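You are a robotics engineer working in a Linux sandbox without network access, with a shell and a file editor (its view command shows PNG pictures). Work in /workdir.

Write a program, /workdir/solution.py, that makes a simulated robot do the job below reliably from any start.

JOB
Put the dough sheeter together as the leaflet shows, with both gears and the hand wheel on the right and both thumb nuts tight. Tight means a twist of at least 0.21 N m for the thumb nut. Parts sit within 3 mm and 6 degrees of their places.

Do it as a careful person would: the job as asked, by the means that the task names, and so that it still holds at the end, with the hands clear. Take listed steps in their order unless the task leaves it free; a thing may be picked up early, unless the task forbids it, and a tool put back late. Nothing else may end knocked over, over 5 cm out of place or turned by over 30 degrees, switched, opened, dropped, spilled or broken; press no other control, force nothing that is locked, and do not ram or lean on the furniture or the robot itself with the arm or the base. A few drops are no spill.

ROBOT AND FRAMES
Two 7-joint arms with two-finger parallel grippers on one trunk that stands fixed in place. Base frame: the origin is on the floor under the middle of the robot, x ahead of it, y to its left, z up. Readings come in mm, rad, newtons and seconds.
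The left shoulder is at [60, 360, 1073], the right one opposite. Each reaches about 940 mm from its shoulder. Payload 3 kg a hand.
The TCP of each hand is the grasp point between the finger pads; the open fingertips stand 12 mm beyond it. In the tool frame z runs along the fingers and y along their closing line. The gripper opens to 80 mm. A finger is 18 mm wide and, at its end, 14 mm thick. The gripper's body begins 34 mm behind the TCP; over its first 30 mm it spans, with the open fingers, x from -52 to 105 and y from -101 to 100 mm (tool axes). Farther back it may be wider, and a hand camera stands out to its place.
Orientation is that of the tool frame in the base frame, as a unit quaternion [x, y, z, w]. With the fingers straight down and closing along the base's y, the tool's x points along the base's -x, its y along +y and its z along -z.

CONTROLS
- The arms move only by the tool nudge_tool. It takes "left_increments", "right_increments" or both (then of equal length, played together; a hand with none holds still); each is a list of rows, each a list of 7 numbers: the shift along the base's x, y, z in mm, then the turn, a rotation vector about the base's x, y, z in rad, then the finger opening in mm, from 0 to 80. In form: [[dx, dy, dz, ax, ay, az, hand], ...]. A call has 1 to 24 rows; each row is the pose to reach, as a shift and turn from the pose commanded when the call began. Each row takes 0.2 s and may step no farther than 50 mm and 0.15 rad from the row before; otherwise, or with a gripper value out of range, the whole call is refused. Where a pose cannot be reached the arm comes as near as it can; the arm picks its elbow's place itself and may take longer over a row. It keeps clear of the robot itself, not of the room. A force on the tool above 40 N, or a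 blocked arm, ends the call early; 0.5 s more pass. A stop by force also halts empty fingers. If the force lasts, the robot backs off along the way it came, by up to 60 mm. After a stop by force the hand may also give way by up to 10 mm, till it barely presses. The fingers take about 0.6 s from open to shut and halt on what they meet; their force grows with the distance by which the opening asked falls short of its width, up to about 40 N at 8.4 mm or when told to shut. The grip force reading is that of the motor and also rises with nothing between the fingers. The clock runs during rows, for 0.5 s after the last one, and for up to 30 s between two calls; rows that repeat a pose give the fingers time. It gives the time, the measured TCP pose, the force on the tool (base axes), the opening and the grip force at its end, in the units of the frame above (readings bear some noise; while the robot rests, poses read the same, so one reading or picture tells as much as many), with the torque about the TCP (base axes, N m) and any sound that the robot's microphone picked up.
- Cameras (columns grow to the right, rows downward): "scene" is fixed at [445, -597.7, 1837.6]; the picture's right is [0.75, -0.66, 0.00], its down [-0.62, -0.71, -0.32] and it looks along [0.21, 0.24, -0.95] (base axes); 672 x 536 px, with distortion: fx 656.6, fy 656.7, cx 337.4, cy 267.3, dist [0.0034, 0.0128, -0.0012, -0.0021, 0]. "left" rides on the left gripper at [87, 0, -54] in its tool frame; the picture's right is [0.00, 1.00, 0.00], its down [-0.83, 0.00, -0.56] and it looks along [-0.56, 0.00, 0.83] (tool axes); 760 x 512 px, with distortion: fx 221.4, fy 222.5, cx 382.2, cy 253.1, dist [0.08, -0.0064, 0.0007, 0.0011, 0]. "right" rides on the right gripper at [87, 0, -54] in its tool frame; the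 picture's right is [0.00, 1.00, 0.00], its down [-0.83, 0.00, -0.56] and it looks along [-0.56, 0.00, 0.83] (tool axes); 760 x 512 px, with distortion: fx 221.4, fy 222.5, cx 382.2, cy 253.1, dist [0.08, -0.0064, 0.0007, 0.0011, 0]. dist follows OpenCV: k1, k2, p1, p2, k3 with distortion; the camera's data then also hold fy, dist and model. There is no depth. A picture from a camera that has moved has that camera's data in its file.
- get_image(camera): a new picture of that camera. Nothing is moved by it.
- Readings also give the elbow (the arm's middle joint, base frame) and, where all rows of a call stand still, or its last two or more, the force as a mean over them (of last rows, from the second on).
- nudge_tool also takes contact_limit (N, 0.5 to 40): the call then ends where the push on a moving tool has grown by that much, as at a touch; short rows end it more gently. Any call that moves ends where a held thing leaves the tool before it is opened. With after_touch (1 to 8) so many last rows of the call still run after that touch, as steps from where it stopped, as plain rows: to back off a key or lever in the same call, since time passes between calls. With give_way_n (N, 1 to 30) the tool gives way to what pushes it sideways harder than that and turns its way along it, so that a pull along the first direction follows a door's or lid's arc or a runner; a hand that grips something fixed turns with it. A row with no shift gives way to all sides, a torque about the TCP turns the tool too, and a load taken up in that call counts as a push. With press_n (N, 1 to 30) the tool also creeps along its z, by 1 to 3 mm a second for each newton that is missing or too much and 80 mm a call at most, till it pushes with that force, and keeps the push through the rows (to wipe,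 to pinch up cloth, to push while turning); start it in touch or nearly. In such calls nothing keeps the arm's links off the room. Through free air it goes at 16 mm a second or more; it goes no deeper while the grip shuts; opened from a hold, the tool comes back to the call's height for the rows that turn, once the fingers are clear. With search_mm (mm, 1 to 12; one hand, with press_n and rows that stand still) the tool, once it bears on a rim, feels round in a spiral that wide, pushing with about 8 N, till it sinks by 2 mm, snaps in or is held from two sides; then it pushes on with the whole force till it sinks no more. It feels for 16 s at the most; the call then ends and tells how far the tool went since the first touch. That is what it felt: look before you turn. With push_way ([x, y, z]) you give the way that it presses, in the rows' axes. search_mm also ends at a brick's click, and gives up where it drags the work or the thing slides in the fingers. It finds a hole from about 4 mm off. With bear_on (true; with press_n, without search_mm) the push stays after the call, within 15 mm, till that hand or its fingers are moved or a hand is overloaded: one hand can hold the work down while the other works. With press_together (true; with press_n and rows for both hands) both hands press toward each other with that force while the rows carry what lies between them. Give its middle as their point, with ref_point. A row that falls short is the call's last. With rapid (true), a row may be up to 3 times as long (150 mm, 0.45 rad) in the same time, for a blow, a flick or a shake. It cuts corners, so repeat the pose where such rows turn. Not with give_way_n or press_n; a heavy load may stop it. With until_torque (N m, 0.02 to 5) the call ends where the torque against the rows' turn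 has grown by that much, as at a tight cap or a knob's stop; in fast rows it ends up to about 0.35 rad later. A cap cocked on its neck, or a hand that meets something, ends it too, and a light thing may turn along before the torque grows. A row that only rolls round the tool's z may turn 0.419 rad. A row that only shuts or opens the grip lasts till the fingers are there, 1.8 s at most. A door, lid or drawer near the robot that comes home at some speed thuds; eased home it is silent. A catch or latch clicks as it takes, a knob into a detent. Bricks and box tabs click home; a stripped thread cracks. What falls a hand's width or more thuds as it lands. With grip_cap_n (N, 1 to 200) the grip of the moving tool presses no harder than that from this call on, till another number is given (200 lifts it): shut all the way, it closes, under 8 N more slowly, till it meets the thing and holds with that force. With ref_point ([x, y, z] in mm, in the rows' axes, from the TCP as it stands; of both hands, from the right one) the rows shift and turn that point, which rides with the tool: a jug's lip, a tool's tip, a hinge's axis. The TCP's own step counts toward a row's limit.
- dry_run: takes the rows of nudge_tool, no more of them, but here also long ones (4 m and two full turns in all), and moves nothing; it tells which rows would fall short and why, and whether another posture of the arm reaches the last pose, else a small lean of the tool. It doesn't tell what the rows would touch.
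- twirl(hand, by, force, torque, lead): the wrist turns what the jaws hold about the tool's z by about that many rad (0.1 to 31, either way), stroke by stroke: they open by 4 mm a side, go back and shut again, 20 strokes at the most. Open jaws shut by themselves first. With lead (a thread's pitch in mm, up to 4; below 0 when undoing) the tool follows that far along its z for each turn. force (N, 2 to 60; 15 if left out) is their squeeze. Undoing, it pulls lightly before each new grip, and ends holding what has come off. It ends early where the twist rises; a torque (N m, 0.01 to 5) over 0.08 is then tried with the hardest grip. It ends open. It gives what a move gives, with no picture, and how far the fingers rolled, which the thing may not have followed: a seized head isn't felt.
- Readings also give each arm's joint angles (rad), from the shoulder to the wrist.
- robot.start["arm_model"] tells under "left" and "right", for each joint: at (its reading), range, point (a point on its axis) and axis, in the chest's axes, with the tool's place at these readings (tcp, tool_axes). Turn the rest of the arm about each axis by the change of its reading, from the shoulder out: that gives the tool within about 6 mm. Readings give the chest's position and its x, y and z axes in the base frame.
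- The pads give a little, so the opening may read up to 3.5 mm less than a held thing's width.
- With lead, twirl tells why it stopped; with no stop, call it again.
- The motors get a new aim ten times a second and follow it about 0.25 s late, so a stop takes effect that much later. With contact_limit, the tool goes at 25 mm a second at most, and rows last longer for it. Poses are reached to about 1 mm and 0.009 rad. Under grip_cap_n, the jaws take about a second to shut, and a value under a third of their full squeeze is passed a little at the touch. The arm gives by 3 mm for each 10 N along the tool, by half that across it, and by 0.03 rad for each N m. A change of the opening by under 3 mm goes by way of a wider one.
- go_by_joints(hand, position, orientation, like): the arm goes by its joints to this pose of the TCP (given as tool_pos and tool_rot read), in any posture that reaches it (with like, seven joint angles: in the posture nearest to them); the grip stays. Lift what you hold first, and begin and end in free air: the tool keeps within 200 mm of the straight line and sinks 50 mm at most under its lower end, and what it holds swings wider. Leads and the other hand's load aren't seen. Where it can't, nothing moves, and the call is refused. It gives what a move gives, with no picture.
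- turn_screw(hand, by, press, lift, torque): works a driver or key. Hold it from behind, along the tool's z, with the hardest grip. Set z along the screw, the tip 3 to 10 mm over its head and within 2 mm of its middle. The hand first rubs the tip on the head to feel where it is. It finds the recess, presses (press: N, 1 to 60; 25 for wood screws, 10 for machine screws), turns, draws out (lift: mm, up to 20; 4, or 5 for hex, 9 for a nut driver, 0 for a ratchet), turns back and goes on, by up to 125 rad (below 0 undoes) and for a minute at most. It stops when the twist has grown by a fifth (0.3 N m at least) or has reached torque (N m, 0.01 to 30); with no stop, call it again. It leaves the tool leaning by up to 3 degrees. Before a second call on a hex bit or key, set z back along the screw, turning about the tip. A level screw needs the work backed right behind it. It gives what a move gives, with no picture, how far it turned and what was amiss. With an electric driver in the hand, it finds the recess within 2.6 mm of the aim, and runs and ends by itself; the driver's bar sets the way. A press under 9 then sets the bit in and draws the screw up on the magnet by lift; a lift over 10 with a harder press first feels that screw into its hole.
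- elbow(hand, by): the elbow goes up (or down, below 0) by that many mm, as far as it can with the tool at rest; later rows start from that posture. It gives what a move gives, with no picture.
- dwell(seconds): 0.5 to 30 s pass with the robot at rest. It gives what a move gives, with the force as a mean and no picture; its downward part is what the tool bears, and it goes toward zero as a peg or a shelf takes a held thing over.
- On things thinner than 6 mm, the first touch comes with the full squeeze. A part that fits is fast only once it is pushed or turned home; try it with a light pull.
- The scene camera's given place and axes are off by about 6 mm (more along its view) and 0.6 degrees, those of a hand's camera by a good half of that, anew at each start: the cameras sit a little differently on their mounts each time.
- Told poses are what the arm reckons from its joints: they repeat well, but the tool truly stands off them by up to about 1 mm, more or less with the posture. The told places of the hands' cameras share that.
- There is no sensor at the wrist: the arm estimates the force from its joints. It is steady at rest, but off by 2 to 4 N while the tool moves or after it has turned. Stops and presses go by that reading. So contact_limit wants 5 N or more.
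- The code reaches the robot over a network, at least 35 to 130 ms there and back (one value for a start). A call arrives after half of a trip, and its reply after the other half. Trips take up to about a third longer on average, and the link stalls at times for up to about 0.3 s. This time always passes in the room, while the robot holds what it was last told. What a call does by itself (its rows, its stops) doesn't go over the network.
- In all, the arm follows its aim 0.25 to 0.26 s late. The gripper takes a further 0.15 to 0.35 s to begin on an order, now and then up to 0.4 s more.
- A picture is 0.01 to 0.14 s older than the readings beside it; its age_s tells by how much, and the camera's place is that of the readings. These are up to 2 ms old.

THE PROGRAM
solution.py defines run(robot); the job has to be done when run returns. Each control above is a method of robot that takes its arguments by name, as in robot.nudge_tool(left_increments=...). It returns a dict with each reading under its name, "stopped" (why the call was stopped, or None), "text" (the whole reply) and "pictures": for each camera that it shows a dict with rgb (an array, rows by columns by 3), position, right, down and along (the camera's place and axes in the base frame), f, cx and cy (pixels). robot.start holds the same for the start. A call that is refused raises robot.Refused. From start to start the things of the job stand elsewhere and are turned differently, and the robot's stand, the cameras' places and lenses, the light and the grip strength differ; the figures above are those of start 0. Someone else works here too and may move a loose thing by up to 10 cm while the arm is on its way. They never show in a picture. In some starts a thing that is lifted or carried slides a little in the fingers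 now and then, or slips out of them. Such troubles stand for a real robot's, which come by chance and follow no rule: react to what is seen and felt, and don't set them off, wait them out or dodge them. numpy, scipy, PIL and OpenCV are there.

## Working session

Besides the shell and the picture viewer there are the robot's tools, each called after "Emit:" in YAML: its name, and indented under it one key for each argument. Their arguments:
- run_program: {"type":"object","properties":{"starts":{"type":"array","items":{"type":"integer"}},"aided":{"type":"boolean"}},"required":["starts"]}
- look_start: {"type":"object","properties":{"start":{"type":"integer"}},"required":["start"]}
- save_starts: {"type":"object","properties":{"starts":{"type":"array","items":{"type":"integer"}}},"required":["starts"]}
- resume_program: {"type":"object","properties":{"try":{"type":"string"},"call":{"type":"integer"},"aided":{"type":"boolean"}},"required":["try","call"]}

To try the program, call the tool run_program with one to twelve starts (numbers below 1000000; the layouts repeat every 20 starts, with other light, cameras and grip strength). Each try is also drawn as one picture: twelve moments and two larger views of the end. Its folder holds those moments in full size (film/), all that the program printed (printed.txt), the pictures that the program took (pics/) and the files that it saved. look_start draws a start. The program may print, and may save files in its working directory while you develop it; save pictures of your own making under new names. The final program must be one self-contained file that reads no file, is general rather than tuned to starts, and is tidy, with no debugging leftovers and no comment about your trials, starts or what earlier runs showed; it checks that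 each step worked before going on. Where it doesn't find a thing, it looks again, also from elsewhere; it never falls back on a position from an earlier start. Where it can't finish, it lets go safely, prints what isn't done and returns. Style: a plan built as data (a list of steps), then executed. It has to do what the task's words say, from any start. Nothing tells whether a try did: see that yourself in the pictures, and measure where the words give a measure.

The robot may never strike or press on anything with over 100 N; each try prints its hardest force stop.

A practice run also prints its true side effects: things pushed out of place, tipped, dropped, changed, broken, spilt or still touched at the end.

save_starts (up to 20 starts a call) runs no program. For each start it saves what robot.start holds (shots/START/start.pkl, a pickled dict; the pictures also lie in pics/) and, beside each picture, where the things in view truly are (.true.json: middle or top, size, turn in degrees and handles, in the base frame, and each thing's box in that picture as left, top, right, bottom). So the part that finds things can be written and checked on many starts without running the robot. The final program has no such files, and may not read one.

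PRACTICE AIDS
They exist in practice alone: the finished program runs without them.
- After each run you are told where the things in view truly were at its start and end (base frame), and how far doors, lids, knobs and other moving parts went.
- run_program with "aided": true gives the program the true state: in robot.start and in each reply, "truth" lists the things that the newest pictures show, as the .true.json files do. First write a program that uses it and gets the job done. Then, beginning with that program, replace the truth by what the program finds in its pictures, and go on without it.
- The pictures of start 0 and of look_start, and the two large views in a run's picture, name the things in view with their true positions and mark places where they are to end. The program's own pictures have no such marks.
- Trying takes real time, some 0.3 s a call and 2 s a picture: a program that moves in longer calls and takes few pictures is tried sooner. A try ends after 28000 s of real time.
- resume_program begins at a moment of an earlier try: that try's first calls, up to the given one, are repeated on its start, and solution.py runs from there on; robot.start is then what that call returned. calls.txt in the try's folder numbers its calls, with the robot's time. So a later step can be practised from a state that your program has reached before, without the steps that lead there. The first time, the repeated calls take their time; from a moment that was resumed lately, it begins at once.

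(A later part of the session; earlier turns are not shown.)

```bash
cd /workdir && cat src/10_head.py src/20_shapes.py src/30_vision.py
```

```text
"""Puts the dough sheeter together as its leaflet shows.

Lengths are in mm. A pose is a 4 x 4 matrix. The frame's own x points to its right (the gear
side) and its y to its back, as seen from the feed plate.
"""
import contextlib
import copy
import itertools
from collections import namedtuple

import cv2
import numpy as np
from scipy.spatial import ConvexHull
from scipy.spatial.distance import cdist
from scipy.spatial.transform import Rotation


class Trouble(Exception):
    """A step did not go as it should."""


# ---------------------------------------------------------------- poses

def shift(x=0.0, y=0.0, z=0.0):
    pose = np.eye(4)
    pose[:3, 3] = x, y, z
    return pose


def spin(vector):
    pose = np.eye(4)
    pose[:3, :3] = cv2.Rodrigues(np.array(vector, float))[0]
    return pose


def turn(axis, degrees):
    return spin(np.eye(3)["xyz".index(axis)] * np.radians(degrees))


def inverse(pose):
    back = np.eye(4)
    back[:3, :3] = pose[:3, :3].T
    back[:3, 3] = -pose[:3, 3] @ pose[:3, :3]
    return back


def apply(pose, points):
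    return np.asarray(points, float) @ pose[:3, :3].T + pose[:3, 3]


def step_between(start, end):
    """Shift and rotation vector, in base axes, that lead from one pose to the other."""
    rotation = Rotation.from_matrix(end[:3, :3] @ start[:3, :3].T)
    return np.concatenate([end[:3, 3] - start[:3, 3], rotation.as_rotvec()])


def stepped(pose, step):
    moved = spin(step[3:]) @ pose
    moved[:3, 3] = pose[:3, 3] + step[:3]
    return moved


def length(vectors):
    return np.sqrt(np.sum(np.square(vectors), axis=-1))


def unit(vectors):
    return vectors / (length(vectors)[..., None] + 1e-12)


def gap(start, end):
    """Distance (mm) and angle (degrees) between two poses."""
    step = step_between(start, end)
    return length(step[:3]), np.degrees(length(step[3:]))


DOWN = turn("y", 180)


# ---------------------------------------------------------------- shapes

class Shape:
    """A rigid thing: convex solids that hide and collide, and the edges that a camera sees."""

    def __init__(self, name, tint, spacing):
        self.name, self.tint, self.spacing = name, tint, spacing
        self.solids, self.rods = [], []
        self.points, self.tangents, self.skin = (np.zeros((0, 3)),) * 3
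        self.lies = [np.eye(4)]
        self.yaws, self.yaw_doubt = range(0, 180, 12), 10
        self.twins = [np.eye(4), turn("z", 180)]

    def solid(self, corners, tint=None):
        corners = np.array(corners, float)
        planes = np.unique(ConvexHull(corners).equations.round(4), axis=0)
        self.solids.append((corners, planes, tint or self.tint))
        self.claim(corners)

    def claim(self, corners):
        """Adds a convex body to the skin: the points by which gaps are measured."""
        pitch, skin = 1.5 * self.spacing, [corners]
        for a, b, c in corners[ConvexHull(corners).simplices]:
            shares = np.linspace(0, 1, int(max(length(b - a), length(c - b)) / pitch) + 2)
            u, v = (grid.reshape(-1, 1) for grid in np.meshgrid(shares, shares))
            skin.append(a + u * (b - a + v * (c - b)))
        skin = np.concatenate(skin)
        spread = np.unique((skin / pitch).round(), axis=0, return_index=True)[1]
        self.skin = np.concatenate([self.skin, corners, [corners.mean(0)], skin[spread]])
        self.middle = (self.skin.min(0) + self.skin.max(0)) / 2
        self.half = self.skin.max(0) - self.middle
        self.radius = length(self.skin - self.middle).max()

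    def shares(self, extent):
        count = max(1, int(extent / self.spacing))
        return (np.arange(count)[:, None] + 0.5) / count

    def edge(self, points, tangents):
        self.points = np.concatenate([self.points, points])
        self.tangents = np.concatenate([self.tangents, np.broadcast_to(tangents, points.shape)])

    def path(self, *corners):
        corners = np.array(corners, float)
        for a, b in zip(corners, corners[1:]):
            self.edge(a + self.shares(length(b - a)) * (b - a), unit(b - a))

    def ring(self, centre, axis, radius, first=0, sweep=360):
        u, v = np.roll(np.eye(3), -axis, 0)[1:]
        arc = np.radians(sweep) * max(radius, 4 * self.spacing)
        angles = np.radians(first + sweep * self.shares(arc))
        cos, sin = np.cos(angles), np.sin(angles)
        self.edge(centre + radius * (cos * u + sin * v), cos * v - sin * u)

    def block(self, xs, ys, zs):
        self.solid(list(itertools.product(xs, ys, zs)))

    def box(self, xs, ys, zs):
        self.block(xs, ys, zs)
        rim = [(xs[i], ys[j]) for i, j in ((0, 0), (1, 0), (1, 1), (0, 1), (0, 0))]
        for z in zs:
            self.path(*[(x, y, z) for x, y in rim])
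        for x, y in rim[1:]:
            self.path((x, y, zs[0]), (x, y, zs[1]))

    def rod(self, foot, axis, extent, radius, rims=(0, 1), tint=None):
        along, u, v = np.roll(np.eye(3), -axis, 0)
        ends = np.array([foot, foot + along * extent])
        angles = np.linspace(0, 2 * np.pi, 20, endpoint=False)[:, None]
        self.solid(np.concatenate(ends[:, None] + radius * (np.cos(angles) * u + np.sin(angles) * v)), tint)
        self.rods.append((foot + self.shares(extent) * extent * along, along, radius))
        for end in rims:
            self.ring(ends[end], axis, radius)

    def outline(self, eye):
        """Points and tangents of all edges, with the sides of round parts as the eye sees them."""
        points, tangents = [self.points], [self.tangents]
        for centres, along, radius in self.rods:
            toward = eye - centres[0] - along * ((eye - centres[0]) @ along)
            cos = min(radius / length(toward), 1)
            aside = np.sqrt(1 - cos ** 2) * np.cross(along, unit(toward))
            points += [centres + radius * (cos * unit(toward) + side * aside) for side in BOTH]
            tangents.append(np.tile(along, (2 * len(centres), 1)))
        return np.concatenate(points), np.concatenate(tangents)

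    def hides(self, points, eye, swell=-0.2):
        """Which points lie behind the shape for this eye."""
        hidden = np.zeros(len(points), bool)
        near = length(np.cross(unit(points - eye), self.middle - eye)) < self.radius + 2
        for _, planes, _ in self.solids if near.any() else ():
            start = points[near] @ planes[:, :3].T + planes[:, 3] - swell
            rise = (eye - points[near]) @ planes[:, :3].T + 1e-9
            crossing = -start / rise
            enters = np.where(rise < 0, crossing, 0).max(1, initial=0)
            hidden[near] |= enters < np.where(rise >= 0, crossing, 1).min(1, initial=1)
        return hidden

    def distance(self, points, ample):
        """How near the nearest point comes, up to what is ample; below 0 where it is inside."""
        points = points[(abs(points - self.middle) < self.half + ample).all(1)]
        if not len(points):
            return ample
        return min(ample, *((planes[:, :3] @ points.T + planes[:, 3:]).max(0).min() for _, planes, _ in self.solids))


BOTH, AMPLE = (-1, 1), 20.0
TINTS = RED, YELLOW, PALE, DARK = "red", "yellow", "pale", "dark"
WALL_X, SLOT_Y, STUD_Y, PIN_Y, FEED_Y = 90, 35, 7, 63, -45
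BASE_TOP, SLOT_FOOT, FEED_TOP, POST_TOP, STUD_TOP = 15.5, 49.5, 82.5, 131, 161
CRADLE = 46


def frame_shape():
    shape = Shape("sheeter frame", RED, 4)
    shape.yaws = range(0, 360, 10)
    shape.box((-112.5, 112.5), (-84.4, 84.4), (0, BASE_TOP))
    for side in BOTH:
        faces = [side * WALL_X - 6.7, side * WALL_X + 6.7]
        for end in BOTH:
            profile = [(SLOT_Y + end * y, z) for y, z in (
                (45.7, BASE_TOP), (41.85, POST_TOP - 0.2), (14.5, POST_TOP - 0.2), (12.75, POST_TOP - 3.5),
                (12.75, SLOT_FOOT), (12.75, BASE_TOP))]
            shape.solid([(x, y, z) for x in faces for y, z in profile])
            for y, z in profile[:5]:
                shape.path(*[(x, y, z) for x in faces])
            for x in faces:
                shape.path((x, SLOT_Y, BASE_TOP), *[(x, y, z) for y, z in profile[:5]], (x, SLOT_Y, SLOT_FOOT))
        shape.block(faces, (SLOT_Y - 14, SLOT_Y + 14), (BASE_TOP, SLOT_FOOT))
        shape.box((side * 45.5, side * 58.5), (-72.3, -17.7), (BASE_TOP, FEED_TOP))
        shape.block((-70, 70), (SLOT_Y + side * 31, SLOT_Y + side * 34), (BASE_TOP, BASE_TOP + 5))
        shape.rod((side * WALL_X, STUD_Y, POST_TOP), 2, 29.5, 4, (0,), PALE)
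        shape.rod((side * WALL_X, PIN_Y, POST_TOP), 2, 10, 4, (0,), PALE)
        shape.rod((side * WALL_X, PIN_Y, POST_TOP + 13), 2, 1, 2.4, (), PALE)
        shape.rod((side * 52, FEED_Y, FEED_TOP), 2, 6, 4, (0,), PALE)
        shape.rod((side * 52, FEED_Y, FEED_TOP + 10.4), 2, 1, 2.1, (), PALE)
    return shape


def bearing_shape(colour, tint, height, seat_below, seat_above):
    shape = Shape(colour + " bearing", tint, 1.6)
    shape.yaw_doubt, seat = 90, 6.35
    shape.block((-11.45, 11.45), (-12, 12), (seat * seat_below, height - seat * seat_above))
    for side in BOTH:
        shape.block((-11.45, 11.45), (side * seat, side * 12), (0, height))
        for z, notched, first in ((0.1, seat_below, 0), (height - 0.2, seat_above, 180)):
            rim = [(0, 12), (7.65, 12), (7.65, 17.85), (11.45, 17.85), (11.45, seat * notched)]
            if notched:
                shape.ring((side * 11.45, 0, z), 0, seat, first, 180)
            for end in BOTH:
                shape.path(*[(side * x, end * y, z) for x, y in rim + [(0, seat)] * notched])
        for end in BOTH:
            shape.block((side * 7.65, side * 11.45), (end * 11, end * 17.85), (0, height))
            for x, y in rim[1:4]:
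                shape.path((side * x, end * y, 0), (side * x, end * y, height))
    return shape


def roller_shape(name, with_wheel):
    shape = Shape(name, PALE, 3)
    shape.yaws = range(0, 360, 6)
    shape.twins = [turn("x", roll) for roll in (0, 15, -15)]
    shape.lies = [shift(z=CRADLE), shift(z=27) @ turn("y", -5.2) if with_wheel else shift(z=20.3)]
    shape.rod((-76.8, 0, 0), 0, 153.6, 20)
    shape.rod((-105, 0, 0), 0, 28.2, 6, (0,))
    shape.rod((76.8, 0, 0), 0, 29, 6, ())
    shape.rod((105.8, 0, 0), 0, 9.4, 20.3, tint=YELLOW)
    if with_wheel:
        shape.rod((122, 0, 0), 0, 9, 37.8, tint=DARK)
        shape.claim(shape.solids[-1][0] + (31, 0, 0))  # wherever the handle may stand
    return shape


def tray_shape():
    shape = Shape("flour tray", PALE, 3)
    shape.block((-73, 73), (-27, 27), (0, 2))
    for side in BOTH:
        shape.block((side * 73, side * 74.6), (-27, 27), (0, 19.8))
        shape.block((-73, 73), (side * 27, side * 28.6), (0, 19.8))
        shape.path((side * 74.6, -23, 19.8), (side * 74.6, 23, 19.8))
        shape.path((-69, side * 28.6, 19.8), (69, side * 28.6, 19.8))
    return shape


def bar_shape():
    shape = Shape("cap bar", PALE, 2)
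    shape.box((-10.9, 10.9), (-41.9, 41.9), (0, 9.9))
    for end in BOTH:
        shape.ring((0, end * 28, 9.9), 2, 4.65)
    return shape


def nut_shape():
    shape = Shape("thumb nut", YELLOW, 1.5)
    shape.yaws, shape.yaw_doubt = [0], 1
    shape.twins = [turn("z", yaw) for yaw in range(0, 360, 30)]
    shape.rod((0, 0, 4), 2, 9.8, 14.7)
    shape.ring((0, 0, 13.8), 2, 4.65)
    return shape


def plate_shape():
    shape = Shape("feed plate", PALE, 3)
    shape.yaws = range(0, 180, 6)
    shape.block((-76, 76), (-52, 52), (0, 3.5))
    for side in BOTH:
        shape.box((side * 73, side * 75.9), (-52, 52), (3.5, 19.9))
        shape.path((-73, side * 52, 3.5), (73, side * 52, 3.5))
        shape.ring((side * 52, 0, 3.5), 2, 4.55)
    return shape


def leaflet_shape():
    shape = Shape("leaflet", PALE, 8)
    shape.yaws = range(-120, -59, 3)
    corners = [(-210, 146, 265), (-210, 0, 1), (210, 0, 1), (210, 146, 265)]
    shape.solid(corners + [(x, y + 3, z - 1) for x, y, z in corners])
    shape.path(*corners)
    return shape


def bag_shape():
    shape = Shape("semolina bag", YELLOW, 7)
    shape.box((-48, 48), (-35, 35), (0, 150))
    return shape


def rest_shape():
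    shape = Shape("roller rest", YELLOW, 5)
    for side in BOTH:
        cheek = (side * 85, side * 95)
        shape.block(cheek, (-62, 62), (10, 39))
        shape.box(cheek, (-30, 30), (10, 48))
    shape.box((-100, 100), (-75, 75), (0, 10))
    return shape


def finger_shape():
    """One finger in the tool's axes, with its pad at y = 0."""
    shape = Shape("finger", DARK, 6)
    shape.block((-9, 9), (0, 14), (-6, 12))
    shape.solid([(x, y, z) for x in (-11, 11)
                 for y, z in ((7, -4), (15, -4), (27, -22), (27, -36), (9, -36))])
    return shape


def palm_shape():
    shape = Shape("palm", PALE, 12)
    shape.block((-20, 20), (-102, 102), (-75, -33))
    return shape


def wrist_shape():
    """What lies behind and beside the palm: plug, camera, its strut and the last link."""
    shape = Shape("wrist", PALE, 12)
    shape.solid([(side * x, end * 102, z) for side in BOTH for end in BOTH for x, z in ((20, -65), (28, -97))])
    shape.block((-53, -20), (-18, 18), (-80, -45.5))
    shape.solid([(x, side * 14, z) for side in BOTH for x, z in ((75, -60), (93, -49), (110, -73), (93, -85))])
    shape.block((20, 85), (-14, 14), (-97, -68))
    shape.rod((0, 0, -260), 2, 163, 46)
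    return shape


FRAME, TRAY, BAR, NUT, PLATE = frame_shape(), tray_shape(), bar_shape(), nut_shape(), plate_shape()
BRASS = bearing_shape("brass", YELLOW, 18, False, True)
WHITE = bearing_shape("white", PALE, 41, True, True)
BLACK = bearing_shape("black", DARK, 21, True, False)
WHEEL_ROLLER, PLAIN_ROLLER = roller_shape("wheel roller", True), roller_shape("plain roller", False)
LEAFLET, FINGER, PALM, WRIST = leaflet_shape(), finger_shape(), palm_shape(), wrist_shape()
BAG, REST = bag_shape(), rest_shape()
ROLLERS, SMALL = (WHEEL_ROLLER, PLAIN_ROLLER), (BRASS, WHITE, BLACK, BAR, NUT)


class Thing:
    """A shape at a pose. The score tells how well the pictures bear it out."""

    def __init__(self, shape, pose, score=0.0):
        self.shape, self.pose, self.score = shape, pose, score

    def skin(self):
        return apply(self.pose, self.shape.skin)

    def hides(self, points, eye, swell):
        back = inverse(self.pose)
        return self.shape.hides(apply(back, points), apply(back, eye), swell)

    def centre(self):
        return apply(self.pose, self.shape.middle)

    def moved(self, motion):
        return Thing(self.shape, motion @ self.pose, self.score)

    def distance(self, other):
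        """The gap to another thing, up to AMPLE; below 0 where they overlap."""
        if length(self.centre() - other.centre()) > self.shape.radius + other.shape.radius + AMPLE:
            return AMPLE
        return min(one.shape.distance(apply(inverse(one.pose) @ two.pose, two.shape.skin), AMPLE)
                   for one, two in ((self, other), (other, self)))


def gripper(tool, opening):
    fingers = [Thing(FINGER, tool @ turn("z", yaw) @ shift(y=opening / 2)) for yaw in (0, 180)]
    return fingers + [Thing(PALM, tool)]


# ---------------------------------------------------------------- pictures

TABLE_Z, TABLE_DEPTH, TABLE_WIDTH = 740.0, 675.0, 1080.0
Table = namedtuple("Table", "front back right left")
MOUNT = np.array([[0, -0.8271, -0.5621, 86.9], [1, 0, 0, 0], [0, -0.5621, 0.8271, -53.3], [0, 0, 0, 1]])


def ramp(values, none, full):
    return np.clip((values - none) / (full - none), 0, 1)


def sample(image, pixels, method=cv2.INTER_LINEAR):
    pixels = np.clip(pixels, -99, 9999).astype(np.float32)
    return cv2.remap(image, pixels[..., 0], pixels[..., 1], method, borderMode=cv2.BORDER_REPLICATE)


def table_grid(xs, ys, z=TABLE_Z):
    return np.stack(np.meshgrid(xs, ys, [z], indexing="ij"), -1)[:, :, 0]


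class Picture:
    """An image with its camera. That of a hand knows where the fingers block the view."""

    def __init__(self, data, opening=None):
        self.rgb = np.asarray(data["rgb"])
        self.focal = np.array([data["f"], data.get("fy", data["f"])])
        self.centre = np.array([data["cx"], data["cy"]])
        self.lens = np.array(data.get("dist", np.zeros(5)), float)
        self.told = shift(*data["position"])
        self.told[:3, :3] = Rotation.from_matrix(
            np.column_stack([data["right"], data["down"], data["along"]])).as_matrix()
        self.tool = self.told @ inverse(MOUNT)
        self.gripper = [] if opening is None else gripper(self.tool, opening)
        tone = np.sqrt(self.rgb.astype(np.float32) + 4) * 16
        self.tone = cv2.GaussianBlur(tone, (0, 0), 0.8)
        self.grain = max(1.5, float(np.median(length(np.diff(self.tone[::4], axis=1)))))
        across, down = (cv2.Sobel(self.tone, cv2.CV_32F, *order, scale=1 / 8) for order in ((1, 0), (0, 1)))
        self.slopes = cv2.GaussianBlur(
            np.dstack([(a * b).sum(2) for a, b in ((across, across), (across, down), (down, down))]), (0, 0), 0.7)
        self.correct(np.eye(4))

    def correct(self, offset):
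        """Puts the camera where it truly sits, given its offset from the told pose."""
        self.pose = self.told @ offset
        self.eye = self.pose[:3, 3]

    def project(self, points, pose=None):
        pose = self.pose if pose is None else pose
        local = (points - pose[:3, 3]) @ pose[:3, :3]
        depth = np.maximum(local[..., 2], length(local[..., :2]) / 2.5 + 1e-6)
        x, y = local[..., 0] / depth, local[..., 1] / depth
        k1, k2, p1, p2, k3 = self.lens
        r2 = x * x + y * y
        gain = 1 + r2 * (k1 + r2 * (k2 + r2 * k3)) + 2 * (p1 * y + p2 * x)
        return np.stack([x * gain + p2 * r2, y * gain + p1 * r2], -1) * self.focal + self.centre

    def shows(self, points, blockers=()):
        pixels = self.project(points)
        seen = ((pixels > 3) & (pixels < np.array(self.rgb.shape[1::-1]) - 4)).all(-1)
        for blocker in [*self.gripper, *blockers]:
            seen[seen] = ~blocker.hides(points[seen], self.eye, 1.0 if blocker in self.gripper else -0.2)
        return seen

    def support(self, points, normals):
        """From 0 to 1: how clearly an edge with that normal runs through each point."""
        xx, xy, yy = np.moveaxis(sample(self.slopes, self.project(points)), -1, 0)
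        square = xx * normals[:, 0] ** 2 + 2 * xy * normals[:, 0] * normals[:, 1] + yy * normals[:, 1] ** 2
        return ramp(np.sqrt(abs(square)) - np.sqrt(abs(xx + yy - square)), 0.4 * self.grain, 3 + self.grain)

    def colours(self):
        """Per pixel: log red/green, log green/blue and log green."""
        logs = np.log(cv2.GaussianBlur(self.rgb.astype(np.float32), (0, 0), 0.9) + 4)
        return np.dstack([logs[..., 0] - logs[..., 1], logs[..., 1] - logs[..., 2], logs[..., 1]])

    def open_view(self, blockers=()):
        """1 at the pixels that show the room, 0 at the hand, the blockers and the picture's rim."""
        view = np.zeros(self.rgb.shape[:2], np.uint8)
        view[1:430 if self.gripper else -1, 1:-1] = 1
        for blocker in [*self.gripper[:2], *blockers]:
            for corners, _, _ in blocker.shape.solids:
                hull = cv2.convexHull(self.project(apply(blocker.pose, corners)).astype(np.int32))
                cv2.fillConvexPoly(view, hull, 0)
                cv2.polylines(view, [hull], True, 0, 14 if blocker.shape is FINGER else 3)
        return view

    def colours_at(self, points):
        """The colours seen toward a grid of points, and which of those are in view."""
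        pixels = self.project(points)
        return sample(self.colours(), pixels), sample(self.open_view(), pixels, cv2.INTER_NEAREST) > 0

    def tints(self, table):
        """Per pixel, from 0 to 1: how much it differs from the table top toward each of the TINTS."""
        top, seen = self.colours_at(table_grid(np.arange(table.front, table.back, 6),
                                               np.arange(table.right, table.left, 6)))
        colours = self.colours()
        red, yellow, _ = np.moveaxis(colours - wood_colour(top[seen]).astype(np.float32), -1, 0)
        around = cv2.medianBlur((colours[::4, ::4, 2] * 45).astype(np.uint8), 45)
        dark = cv2.resize(around, red.shape[::-1]) / np.float32(45) - colours[..., 2]
        pale = ramp(-red - yellow, 0.12, 0.32)
        return np.dstack([ramp(red - 0.3 * yellow, 0.15, 0.35), ramp(yellow, 0.15, 0.4), pale,
                          np.maximum(ramp(dark, 0.45, 0.95), pale * ramp(dark, -0.1, 0.3))])


def wood_colour(colours):
    """The colour of the table top among colours that mostly are of it."""
    wood = np.array([0.26, 0.44, 4.5])
    for spread in (0.15, 0.1, 0.07, 0.07):
        alike = (abs(colours - wood) < (spread, 1.3 * spread, 1.0)).all(-1)
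        if alike.sum() > 50:
            wood = np.median(colours[alike], 0)
    return wood


def find_table(pictures):
    """The rectangle of the table's size that holds the most wood."""
    pitch = 5
    xs, ys = np.arange(100, 1300, pitch), np.arange(-1000, 800, pitch)
    grid = table_grid(xs, ys)
    ahead = (abs(grid[..., 0] - 620) < 200) & (abs(grid[..., 1]) < 400)
    votes = np.zeros(grid.shape[:2], np.float32)
    for picture in pictures:
        colours, seen = picture.colours_at(grid)
        colours = colours - wood_colour(colours[seen & ahead])
        wooden = (abs(colours[..., 0] - 0.01) < 0.055) & (abs(colours[..., 1] - 0.03) < 0.13)
        votes += seen * np.where(wooden & (colours[..., 2] > -0.6), 1.0, -0.5)
    window = np.ones((int(TABLE_DEPTH / pitch), int(TABLE_WIDTH / pitch)), np.float32)
    column, row = cv2.minMaxLoc(cv2.matchTemplate(votes, window, cv2.TM_CCORR))[3]
    return Table(xs[row], xs[row] + TABLE_DEPTH, ys[column], ys[column] + TABLE_WIDTH)
```

```bash
cd /workdir && cat src/34_fit.py src/36_find.py src/40_arm.py
```

```text
# ---------------------------------------------------------------- fitting shapes to pictures

def spans(x=0, y=0, z=0, about_x=0, about_y=0, about_z=0):
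    """How far a pose may be off, given in mm and degrees."""
    return np.array([x, y, z, *np.radians([about_x, about_y, about_z])], float)


def motion(basis, step):
    return basis @ stepped(np.eye(4), step) @ inverse(basis)


def edges_in_view(thing, picture, blockers):
    """The edge points that the picture shows, their normals in it, and their weights."""
    points, tangents = thing.shape.outline(apply(inverse(thing.pose), picture.eye))
    points, tangents = apply(thing.pose, points), tangents @ thing.pose[:3, :3].T
    seen = picture.shows(points, [thing, *blockers])
    points, tangents = points[seen], tangents[seen]
    along = picture.project(points + tangents) - picture.project(points)
    return points, unit(along)[:, ::-1] * (-1, 1), np.minimum(length(along) * thing.shape.spacing / 2.5, 1)


def edge_score(thing, pictures, blockers):
    """The share of the edges in view that the pictures bear out."""
    found, sought = 0.0, 5.0
    for picture in pictures:
        points, normals, weights = edges_in_view(thing, picture, blockers)
        if len(points):
            found += picture.support(points[None], normals)[0] @ weights
            sought += weights.sum()
    return found / sought


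def by_score(things):
    return sorted(things, key=lambda thing: -thing.score)


def search(thing, pictures, blockers, basis, span):
    """The best pose on a grid round the given one."""
    pitch = 2 * min(length(picture.eye - thing.centre()) / picture.focal[0] for picture in pictures)
    counts = np.ceil(span / pitch * np.repeat([1, thing.shape.radius], 3)).astype(int)
    steps = np.array(list(itertools.product(*(np.linspace(-s, s, 2 * n + 1) for s, n in zip(span, counts)))))
    rotations = basis[:3, :3] @ Rotation.from_rotvec(steps[:, 3:]).as_matrix()
    scores = np.full(len(steps), 1e-6)
    for picture in pictures:
        edges = edges_in_view(thing, picture, blockers)
        points, normals, weights = (values[::len(values) // 120 + 1] for values in edges)
        local = apply(inverse(basis), points)
        for first in range(0, len(steps) * bool(len(points)), 1000):
            batch = slice(first, first + 1000)
            moved = local @ rotations[batch].transpose(0, 2, 1) + apply(basis, steps[batch, None, :3])
            scores[batch] += picture.support(moved, normals) @ weights
    scores *= 1 - 0.04 * length(steps / (span + 1e-9))
    return thing.moved(motion(basis, steps[scores.argmax()]))


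def match_edges(thing, picture, blockers, reach):
    """Per edge point: pixels to the edge in the picture, their change per mm, and a weight."""
    points, normals, weights = edges_in_view(thing, picture, blockers)
    if not len(points):
        return points, weights, points, weights
    pixels, offsets = picture.project(points), np.arange(-reach - 1.5, reach + 1.6, 0.5)
    across = pixels[:, None] + offsets[:, None] * normals[:, None]
    profiles = sum(sample(picture.tone, across + aside * normals[:, None, ::-1] * (1, -1), cv2.INTER_CUBIC)
                   for aside in (-1.2, 0, 1.2)) / 3
    slope = length(profiles[:, 2:] - profiles[:, :-2])
    before, here, after = slope[:, :-2], slope[:, 1:-1], slope[:, 2:]
    merit = ((here > before) & (here >= after)) * here * np.exp(-(offsets[2:-2] / reach) ** 2)
    best = np.arange(len(points)), merit.argmax(1)
    bend = np.minimum(before[best] - 2 * here[best] + after[best], -1e-3)
    misses = offsets[2:-2][best[1]] + np.clip(0.25 * (before[best] - after[best]) / bend, -0.5, 0.5)
    rates = np.column_stack([((picture.project(points + 0.1 * axis) - pixels) * normals).sum(1) / 0.1
                             for axis in np.eye(3)])
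    return points, misses, rates, weights * (merit[best] > 0) * ramp(here[best], picture.grain, 8 + picture.grain)


def levers(points, rates, basis):
    """How the misses change with the six motions in the axes of the basis."""
    rates = rates @ basis[:3, :3]
    return np.hstack([rates, np.cross(apply(inverse(basis), points), rates)])


def robust_step(slopes, misses, weights, reach, so_far):
    """Least squares that disregards stray matches; the unknowns count in their usual errors."""
    step = np.zeros(len(so_far))
    for _ in range(8):
        weighted = slopes.T * weights / (1 + (3 * (misses - slopes @ step) / reach) ** 2) ** 2
        step = np.linalg.solve(weighted @ slopes + np.eye(len(step)), weighted @ misses - so_far)
    return step


def refine(thing, pictures, blockers, basis, span):
    """Draws the thing onto the edges next to its own."""
    total, fitted = np.zeros(6), thing
    for reach in (3, 2, 1.5):
        matches = [match_edges(fitted, picture, blockers, reach) for picture in pictures]
        points, misses, rates, weights = map(np.concatenate, zip(*matches))
        total += robust_step(levers(points, rates, basis) * span, misses, weights, reach, total)
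        fitted = thing.moved(motion(basis, total * span))
    fitted.score = edge_score(fitted, pictures, blockers)
    return fitted


def fit_standing(thing, pictures, blockers, distance, angle):
    """Fits a thing that stands on the table and may be off by so many mm and degrees."""
    centre, fits = shift(*thing.centre()), []
    sectors = int(np.ceil(angle / 10))
    span = spans(distance, distance, about_z=angle / sectors)
    for yaw in np.linspace(-angle, angle, 2 * sectors + 1)[1::2]:
        near = search(thing.moved(centre @ turn("z", yaw) @ inverse(centre)), pictures, blockers, centre, span)
        near.score = edge_score(near, pictures, blockers)
        fits.append(near)
    fits = [refine(near, pictures, blockers, shift(*near.centre()), span) for near in by_score(fits)[:2]]
    return by_score(fits)[0]


def calibrate(frame, pictures):
    """How a hand's camera sits off its told pose, and the frame's pose, from views of several sides."""
    span = np.concatenate([spans(10, 10, 0.3, about_z=3), spans(4, 4, 4, 0.7, 0.7, 0.7)])
    slopes, misses, weights = [], [], []
    for picture in pictures:
        picture.correct(np.eye(4))
        seen = fit_standing(frame, [picture], [], 14, 3)
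        for _ in range(3):
            seen = refine(seen, [picture], [], shift(*seen.centre()), spans(5, 5, 5, 1, 1, 2))
        points, _, rates, weight = match_edges(seen, picture, [], 1.5)
        expected = apply(frame.pose @ inverse(seen.pose), points)
        slopes.append(np.hstack([levers(points, rates, frame.pose), -levers(points, rates, picture.pose)]))
        misses.append(((points - expected) * rates).sum(1))
        weights.append(weight)
    step = span * robust_step(np.concatenate(slopes) * span, np.concatenate(misses), np.concatenate(weights),
                              12, np.zeros(12))
    return stepped(np.eye(4), step[6:]), motion(frame.pose, step[:6] * (1, 1, 0, 1, 1, 1)) @ frame.pose


# ---------------------------------------------------------------- finding things

class Chart:
    """The tints that the pictures show on level planes over the table."""

    PITCH = 3

    def __init__(self, pictures, table, blockers):
        self.xs = np.arange(table.front, table.back, self.PITCH)
        self.ys = np.arange(table.right, table.left, self.PITCH)
        self.pictures, self.layers = pictures, {}
        self.views = [(picture.tints(table), picture.open_view(blockers)) for picture in pictures]

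    def layer(self, height):
        if height not in self.layers:
            grid, sums, weights = table_grid(self.xs, self.ys, TABLE_Z + height), 0, 0.05
            for picture, (tints, view) in zip(self.pictures, self.views):
                pixels, distances = picture.project(grid), length(grid - picture.eye)
                steep = (picture.eye[2] - TABLE_Z) / distances
                weight = (sample(view, pixels, cv2.INTER_NEAREST) * (300 * steep / distances) ** 2)[..., None]
                sums, weights = sums + weight * sample(tints, pixels), weights + weight
            self.layers[height] = dict(zip(TINTS, cv2.split((sums / weights).astype(np.float32))))
        return self.layers[height]

    def likeness(self, shape, pose):
        """Per cell: how much more the shape's tints show inside its outline than round it."""
        half = int((shape.radius + length(shape.middle[:2])) / self.PITCH) + 8
        solids = [(apply(pose, corners), tint) for corners, _, tint in shape.solids]

        def cover(chosen):
            mask = np.zeros((2 * half + 1,) * 2, np.float32)
            for corners in chosen:
                cells = (corners[:, 1::-1] / self.PITCH + half).round().astype(np.int32)
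                cv2.fillConvexPoly(mask, cv2.convexHull(cells), 1)
            return mask

        whole = cover(corners for corners, _ in solids)
        halo = cv2.dilate(whole, cv2.getStructuringElement(cv2.MORPH_ELLIPSE, (9, 9))) - whole
        foot, top = solids[0][0][:, 2].min(), solids[0][0][:, 2].max()
        total, weights = 0, 0
        for share, tint in itertools.product((0.3, 1), TINTS):
            height = int(foot + share * min(top - foot, 40))
            inside = cover(c for c, own in solids if own == tint and c[:, 2].min() - 1 <= height <= c[:, 2].max())
            if inside.any():
                kernel, weight = inside / inside.sum() - halo / halo.sum(), inside.sum() ** 0.3
                total += weight * cv2.filter2D(self.layer(height)[tint], -1, kernel, borderType=cv2.BORDER_CONSTANT)
                weights += weight
        return total / weights

    def guesses(self, shape, lies, count):
        """The likeliest places of the shape."""
        peaks, guesses = [], []
        for (kind, lie), yaw in itertools.product(enumerate(lies), shape.yaws):
            likeness = self.likeness(shape, turn("z", yaw) @ lie)
            tops = (likeness >= cv2.dilate(likeness, np.ones((9, 9)))) & (likeness > max(0.04, 0.3 * likeness.max()))
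            peaks += [(likeness[i, j], kind, self.xs[i], self.ys[j], yaw) for i, j in np.argwhere(tops)]
        for peak in sorted(peaks, reverse=True):
            if len(guesses) < count and all(
                    (abs(np.subtract(peak, other))[1:] > (0, 14, 14, 45 if shape.yaw_doubt < 90 else 360)).any()
                    for other in guesses):
                guesses.append(peak)
        return [Thing(shape, shift(x, y, TABLE_Z) @ turn("z", yaw) @ lies[kind], likeness)
                for likeness, kind, x, y, yaw in guesses]

    def confirm(self, guess, known):
        """The guess fitted to the edges in the pictures that show it best."""
        probes = guess.skin()[::len(guess.shape.skin) // 20 + 1]

        def worth(picture):
            sight = picture.eye - guess.centre()
            return picture.shows(probes, known).mean() * sight[2] / (sight @ sight)

        return fit_standing(guess, sorted(self.pictures, key=worth)[-3:], known,
                            5 + guess.shape.radius / 25, guess.shape.yaw_doubt)

    def find(self, wanted, known, least=0.5):
        """Things of the wanted shapes, at most one for each mention, where no known thing is."""
        wanted, found, sightings = list(wanted), [], []
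        for shape in dict.fromkeys(wanted):
            free = (guess for guess in self.guesses(shape, shape.lies, 40)
                    if all(guess.distance(thing) > -3 for thing in known))
            sightings += [(guess, self.confirm(guess, known))
                          for guess in itertools.islice(free, 5 * wanted.count(shape))]
        for _, thing in sorted(sightings, key=lambda pair: -np.sqrt(pair[0].score) * pair[1].score):
            if thing.shape in wanted and thing.score > least and all(thing.distance(other) > -1 for other in found):
                wanted.remove(thing.shape)
                found.append(thing)
        return found

    def find_rest(self, known):
        """The rest has the table's colour, so it is sought under the rollers that lie on it."""
        cradled = [thing for thing in known if thing.shape in ROLLERS and thing.pose[2, 3] > TABLE_Z + CRADLE - 3]
        guesses = [Thing(REST, roller.pose @ shift(0, side * 42, -CRADLE)) for roller in cradled for side in BOTH]
        return by_score(self.confirm(guess, known) for guess in guesses or self.guesses(REST, REST.lies, 8))[:1]


# ---------------------------------------------------------------- arms

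class Linkage:
    """Kinematics of one arm, solved for the posture with the elbow up."""

    def __init__(self, start, side):
        model = start["arm_model"][side]
        chest = shift(*start["chest position"])
        chest[:3, :3] = np.array(start["chest axes"]).T
        self.at = np.array(model["at"])
        self.low, self.high = np.array(model["range"]).T
        self.low[3] = 0.6
        self.points = apply(chest, model["point"])
        self.axes = unit(np.array(model["axis"]) @ chest[:3, :3].T)
        tool = shift(*model["tcp"])
        tool[:3, :3] = Rotation.from_matrix(np.array(model["tool_axes"]).T).as_matrix()
        self.tool = chest @ tool
        self.shoulder = self.points[0]

    def forward(self, angles):
        """The tool's pose, and a point and the axis of every joint."""
        rotation, offset = np.eye(3), np.zeros(3)
        points, axes = np.empty((7, 3)), np.empty((7, 3))
        for i, change in enumerate(angles - self.at):
            points[i], axes[i] = rotation @ self.points[i] + offset, rotation @ self.axes[i]
            rotation = rotation @ cv2.Rodrigues(self.axes[i] * change)[0]
            offset = points[i] - rotation @ self.points[i]
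        pose = shift(*offset)
        pose[:3, :3] = rotation
        return pose @ self.tool, points, axes

    def first_guess(self, pose):
        reach = apply(pose, (0, 0, -207)) - self.shoulder
        bearing = np.arctan2(reach[1], reach[0])
        heading = np.arctan2(-pose[0, 1], pose[1, 1])
        out = np.clip((length(reach[:2]) - 300) / 500, 0, 1)
        return np.array([bearing * self.axes[0, 2], 1.1 * out - 0.2, 0, 2.9 - 1.7 * out, 0, 0.5 + 0.6 * out,
                         (bearing - heading) * (self.axes[6] @ self.tool[:3, 2])])

    def spans(self, pose, slack=0):
        return 200 < length(apply(pose, (0, 0, -207)) - self.shoulder) < 805 - slack

    def solve(self, pose, guess=None, margin=0.06):
        """Joint angles that reach the pose with room to every stop, or None."""
        if not self.spans(pose):
            return None
        angles = self.first_guess(pose) if guess is None else np.array(guess)
        angles[2] = 0
        free, scale = [0, 1, 3, 4, 5, 6], np.array([1, 1, 1, 300, 300, 300])
        for _ in range(25):
            tool, points, axes = self.forward(angles)
            error = step_between(tool, pose) * scale
            if length(error) < 0.1:
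                middle = (self.low[6] + self.high[6]) / 2
                angles[6] = (angles[6] - middle + np.pi) % (2 * np.pi) + middle - np.pi
                inside = (angles > self.low + margin).all() and (angles < self.high - margin).all()
                return angles if inside and abs(angles[4]) < 1.5 else None
            slopes = (np.hstack([np.cross(axes, tool[:3, 3] - points), axes]) * scale)[free]
            change = np.linalg.solve(slopes @ slopes.T + 30 * np.eye(6), slopes @ error)
            angles[free] += change * min(1, 0.4 / abs(change).max())
        return None

    def balls(self, angles):
        """Centres of balls of BALL_RADIUS that cover the arm, and such that cover the hand."""
        tool, points, axes = self.forward(angles)
        elbow, wrist, inward = points[3], points[5], -np.sign(self.shoulder[1]) * axes[5]
        forearm = [elbow + share * (wrist - elbow) + aside * inward
                   for share, aside in ((0, -55), (0, 55), (0.3, 0), (0.5, 20), (0.75, 70), (1, 80), (1, 0))]
        return (np.array([(self.shoulder + elbow) / 2, *forearm, apply(tool, (0, 0, -195))]),
                apply(tool, [(0, -55, -60), (0, 55, -60), (60, 0, -60), (0, 0, -30), (0, 0, -130)]))


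BALL_RADIUS = 52
ROW_SHIFT, ROW_TURN, ROWS_PER_CALL = 45, 7.5, 22
TOUCH = 7


def rows_needed(start, end, stride=ROW_SHIFT):
    distance, angle = gap(start, end)
    return max(distance / stride, angle / ROW_TURN)


def eased(rows):
    """Shares of a way that begins and ends gently, no step being longer than one of so many."""
    shares = np.linspace(0, 1, int(1.5 * rows) + 2)[1:]
    return shares ** 2 * (3 - 2 * shares)


def straight(start, end):
    return [stepped(start, share * step_between(start, end)) for share in eased(rows_needed(start, end))]


class Arm:
    """One arm: what it was told, what it reports and what it holds."""

    def __init__(self, robot, side):
        self.robot, self.side = robot, side
        self.linkage = Linkage(robot.start, side)
        self.camera_offset = np.eye(4)
        self.load = self.source = None
        self.note(robot.start)
        self.aim, self.grip = self.pose, 80.0

    def note(self, reply):
        self.pose = shift(*reply[self.side + "_tool_pos"])
        self.pose[:3, :3] = Rotation.from_quat(reply[self.side + "_tool_rot"]).as_matrix()
        self.angles = np.array(reply[self.side + "_joint angles"])
        self.opening = reply[self.side + "_opening"]
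        if self.load and (self.opening < 0.5 or "left the tool" in (reply["stopped"] or "")):
            name, self.load, self.aim = self.load.shape.name, None, self.pose
            raise Trouble(f"the {name} slipped out of the fingers")
        return reply

    def follow(self, poses, **options):
        """Moves through the poses. Returns why it stopped early, or None."""
        for first in range(0, len(poses), ROWS_PER_CALL):
            batch = poses[first:first + ROWS_PER_CALL]
            rows = [step_between(self.aim, pose).tolist() + [float(self.grip)] for pose in batch]
            stopped = self.note(self.robot.nudge_tool(**{self.side + "_increments": rows}, **options))["stopped"]
            self.aim = self.pose if stopped or "press_n" in options else batch[-1]
            if stopped:
                return stopped
        return None

    def go(self, goal):
        """Moves along a straight line through free air."""
        if max(gap(self.aim, goal)) < 0.5:
            return
        stopped = self.follow(straight(self.aim, goal))
        if stopped or gap(self.pose, goal)[0] > 10:
            self.aim = self.pose
            raise Trouble(f"the {self.side} arm did not get through: {stopped or 'it fell short'}")

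    def feel(self, *corners, limit=TOUCH):
        """Creeps along straight lines and stops at a touch. Returns why it stopped, or None."""
        poses = []
        for start, end in zip((self.aim, *corners), corners):
            shares = np.linspace(0, 1, int(rows_needed(start, end, 8)) + 2)[1:]
            poses += [stepped(start, share * step_between(start, end)) for share in shares]
        return self.follow(poses, contact_limit=limit)

        self.grip = min(opening, 80.0)
        self.follow([self.aim] * 3)

    def roll(self, angle, stride=0.4, **options):
        """Turns the hand about its own axis by so many rad. Returns why it stopped early, or None."""
        start, shares = self.aim, np.linspace(0, 1, int(abs(angle) / stride) + 2)[1:]
        for first in range(0, len(shares), 7):
            stopped = self.follow([start @ spin((0, 0, share * angle)) for share in shares[first:first + 7]], **options)
            if stopped:
                return stopped
        return None

    def roll_angle(self):
        """How far the hand is rolled from the middle of its range."""
        linkage = self.linkage
        return (self.angles[6] - (linkage.low[6] + linkage.high[6]) / 2) * (linkage.axes[6] @ linkage.tool[:3, 2])

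    def swing(self, angles):
        """Goes by the joints to a posture. Returns whether the robot agreed to."""
        pose = self.linkage.forward(angles)[0]
        try:
            reply = self.robot.go_by_joints(hand=self.side, position=pose[:3, 3].tolist(), like=angles.tolist(),
                                            orientation=Rotation.from_matrix(pose[:3, :3]).as_quat().tolist())
        except self.robot.Refused:
            return False
        stopped = self.note(reply)["stopped"]
        self.aim = self.pose
        if stopped:
            raise Trouble(f"the {self.side} arm did not get through: {stopped}")
        return True

    def look(self):
        picture = Picture(self.robot.get_image(camera=self.side)["pictures"][self.side], self.opening)
        picture.correct(self.camera_offset)
        self.aim = picture.tool
        return picture
```

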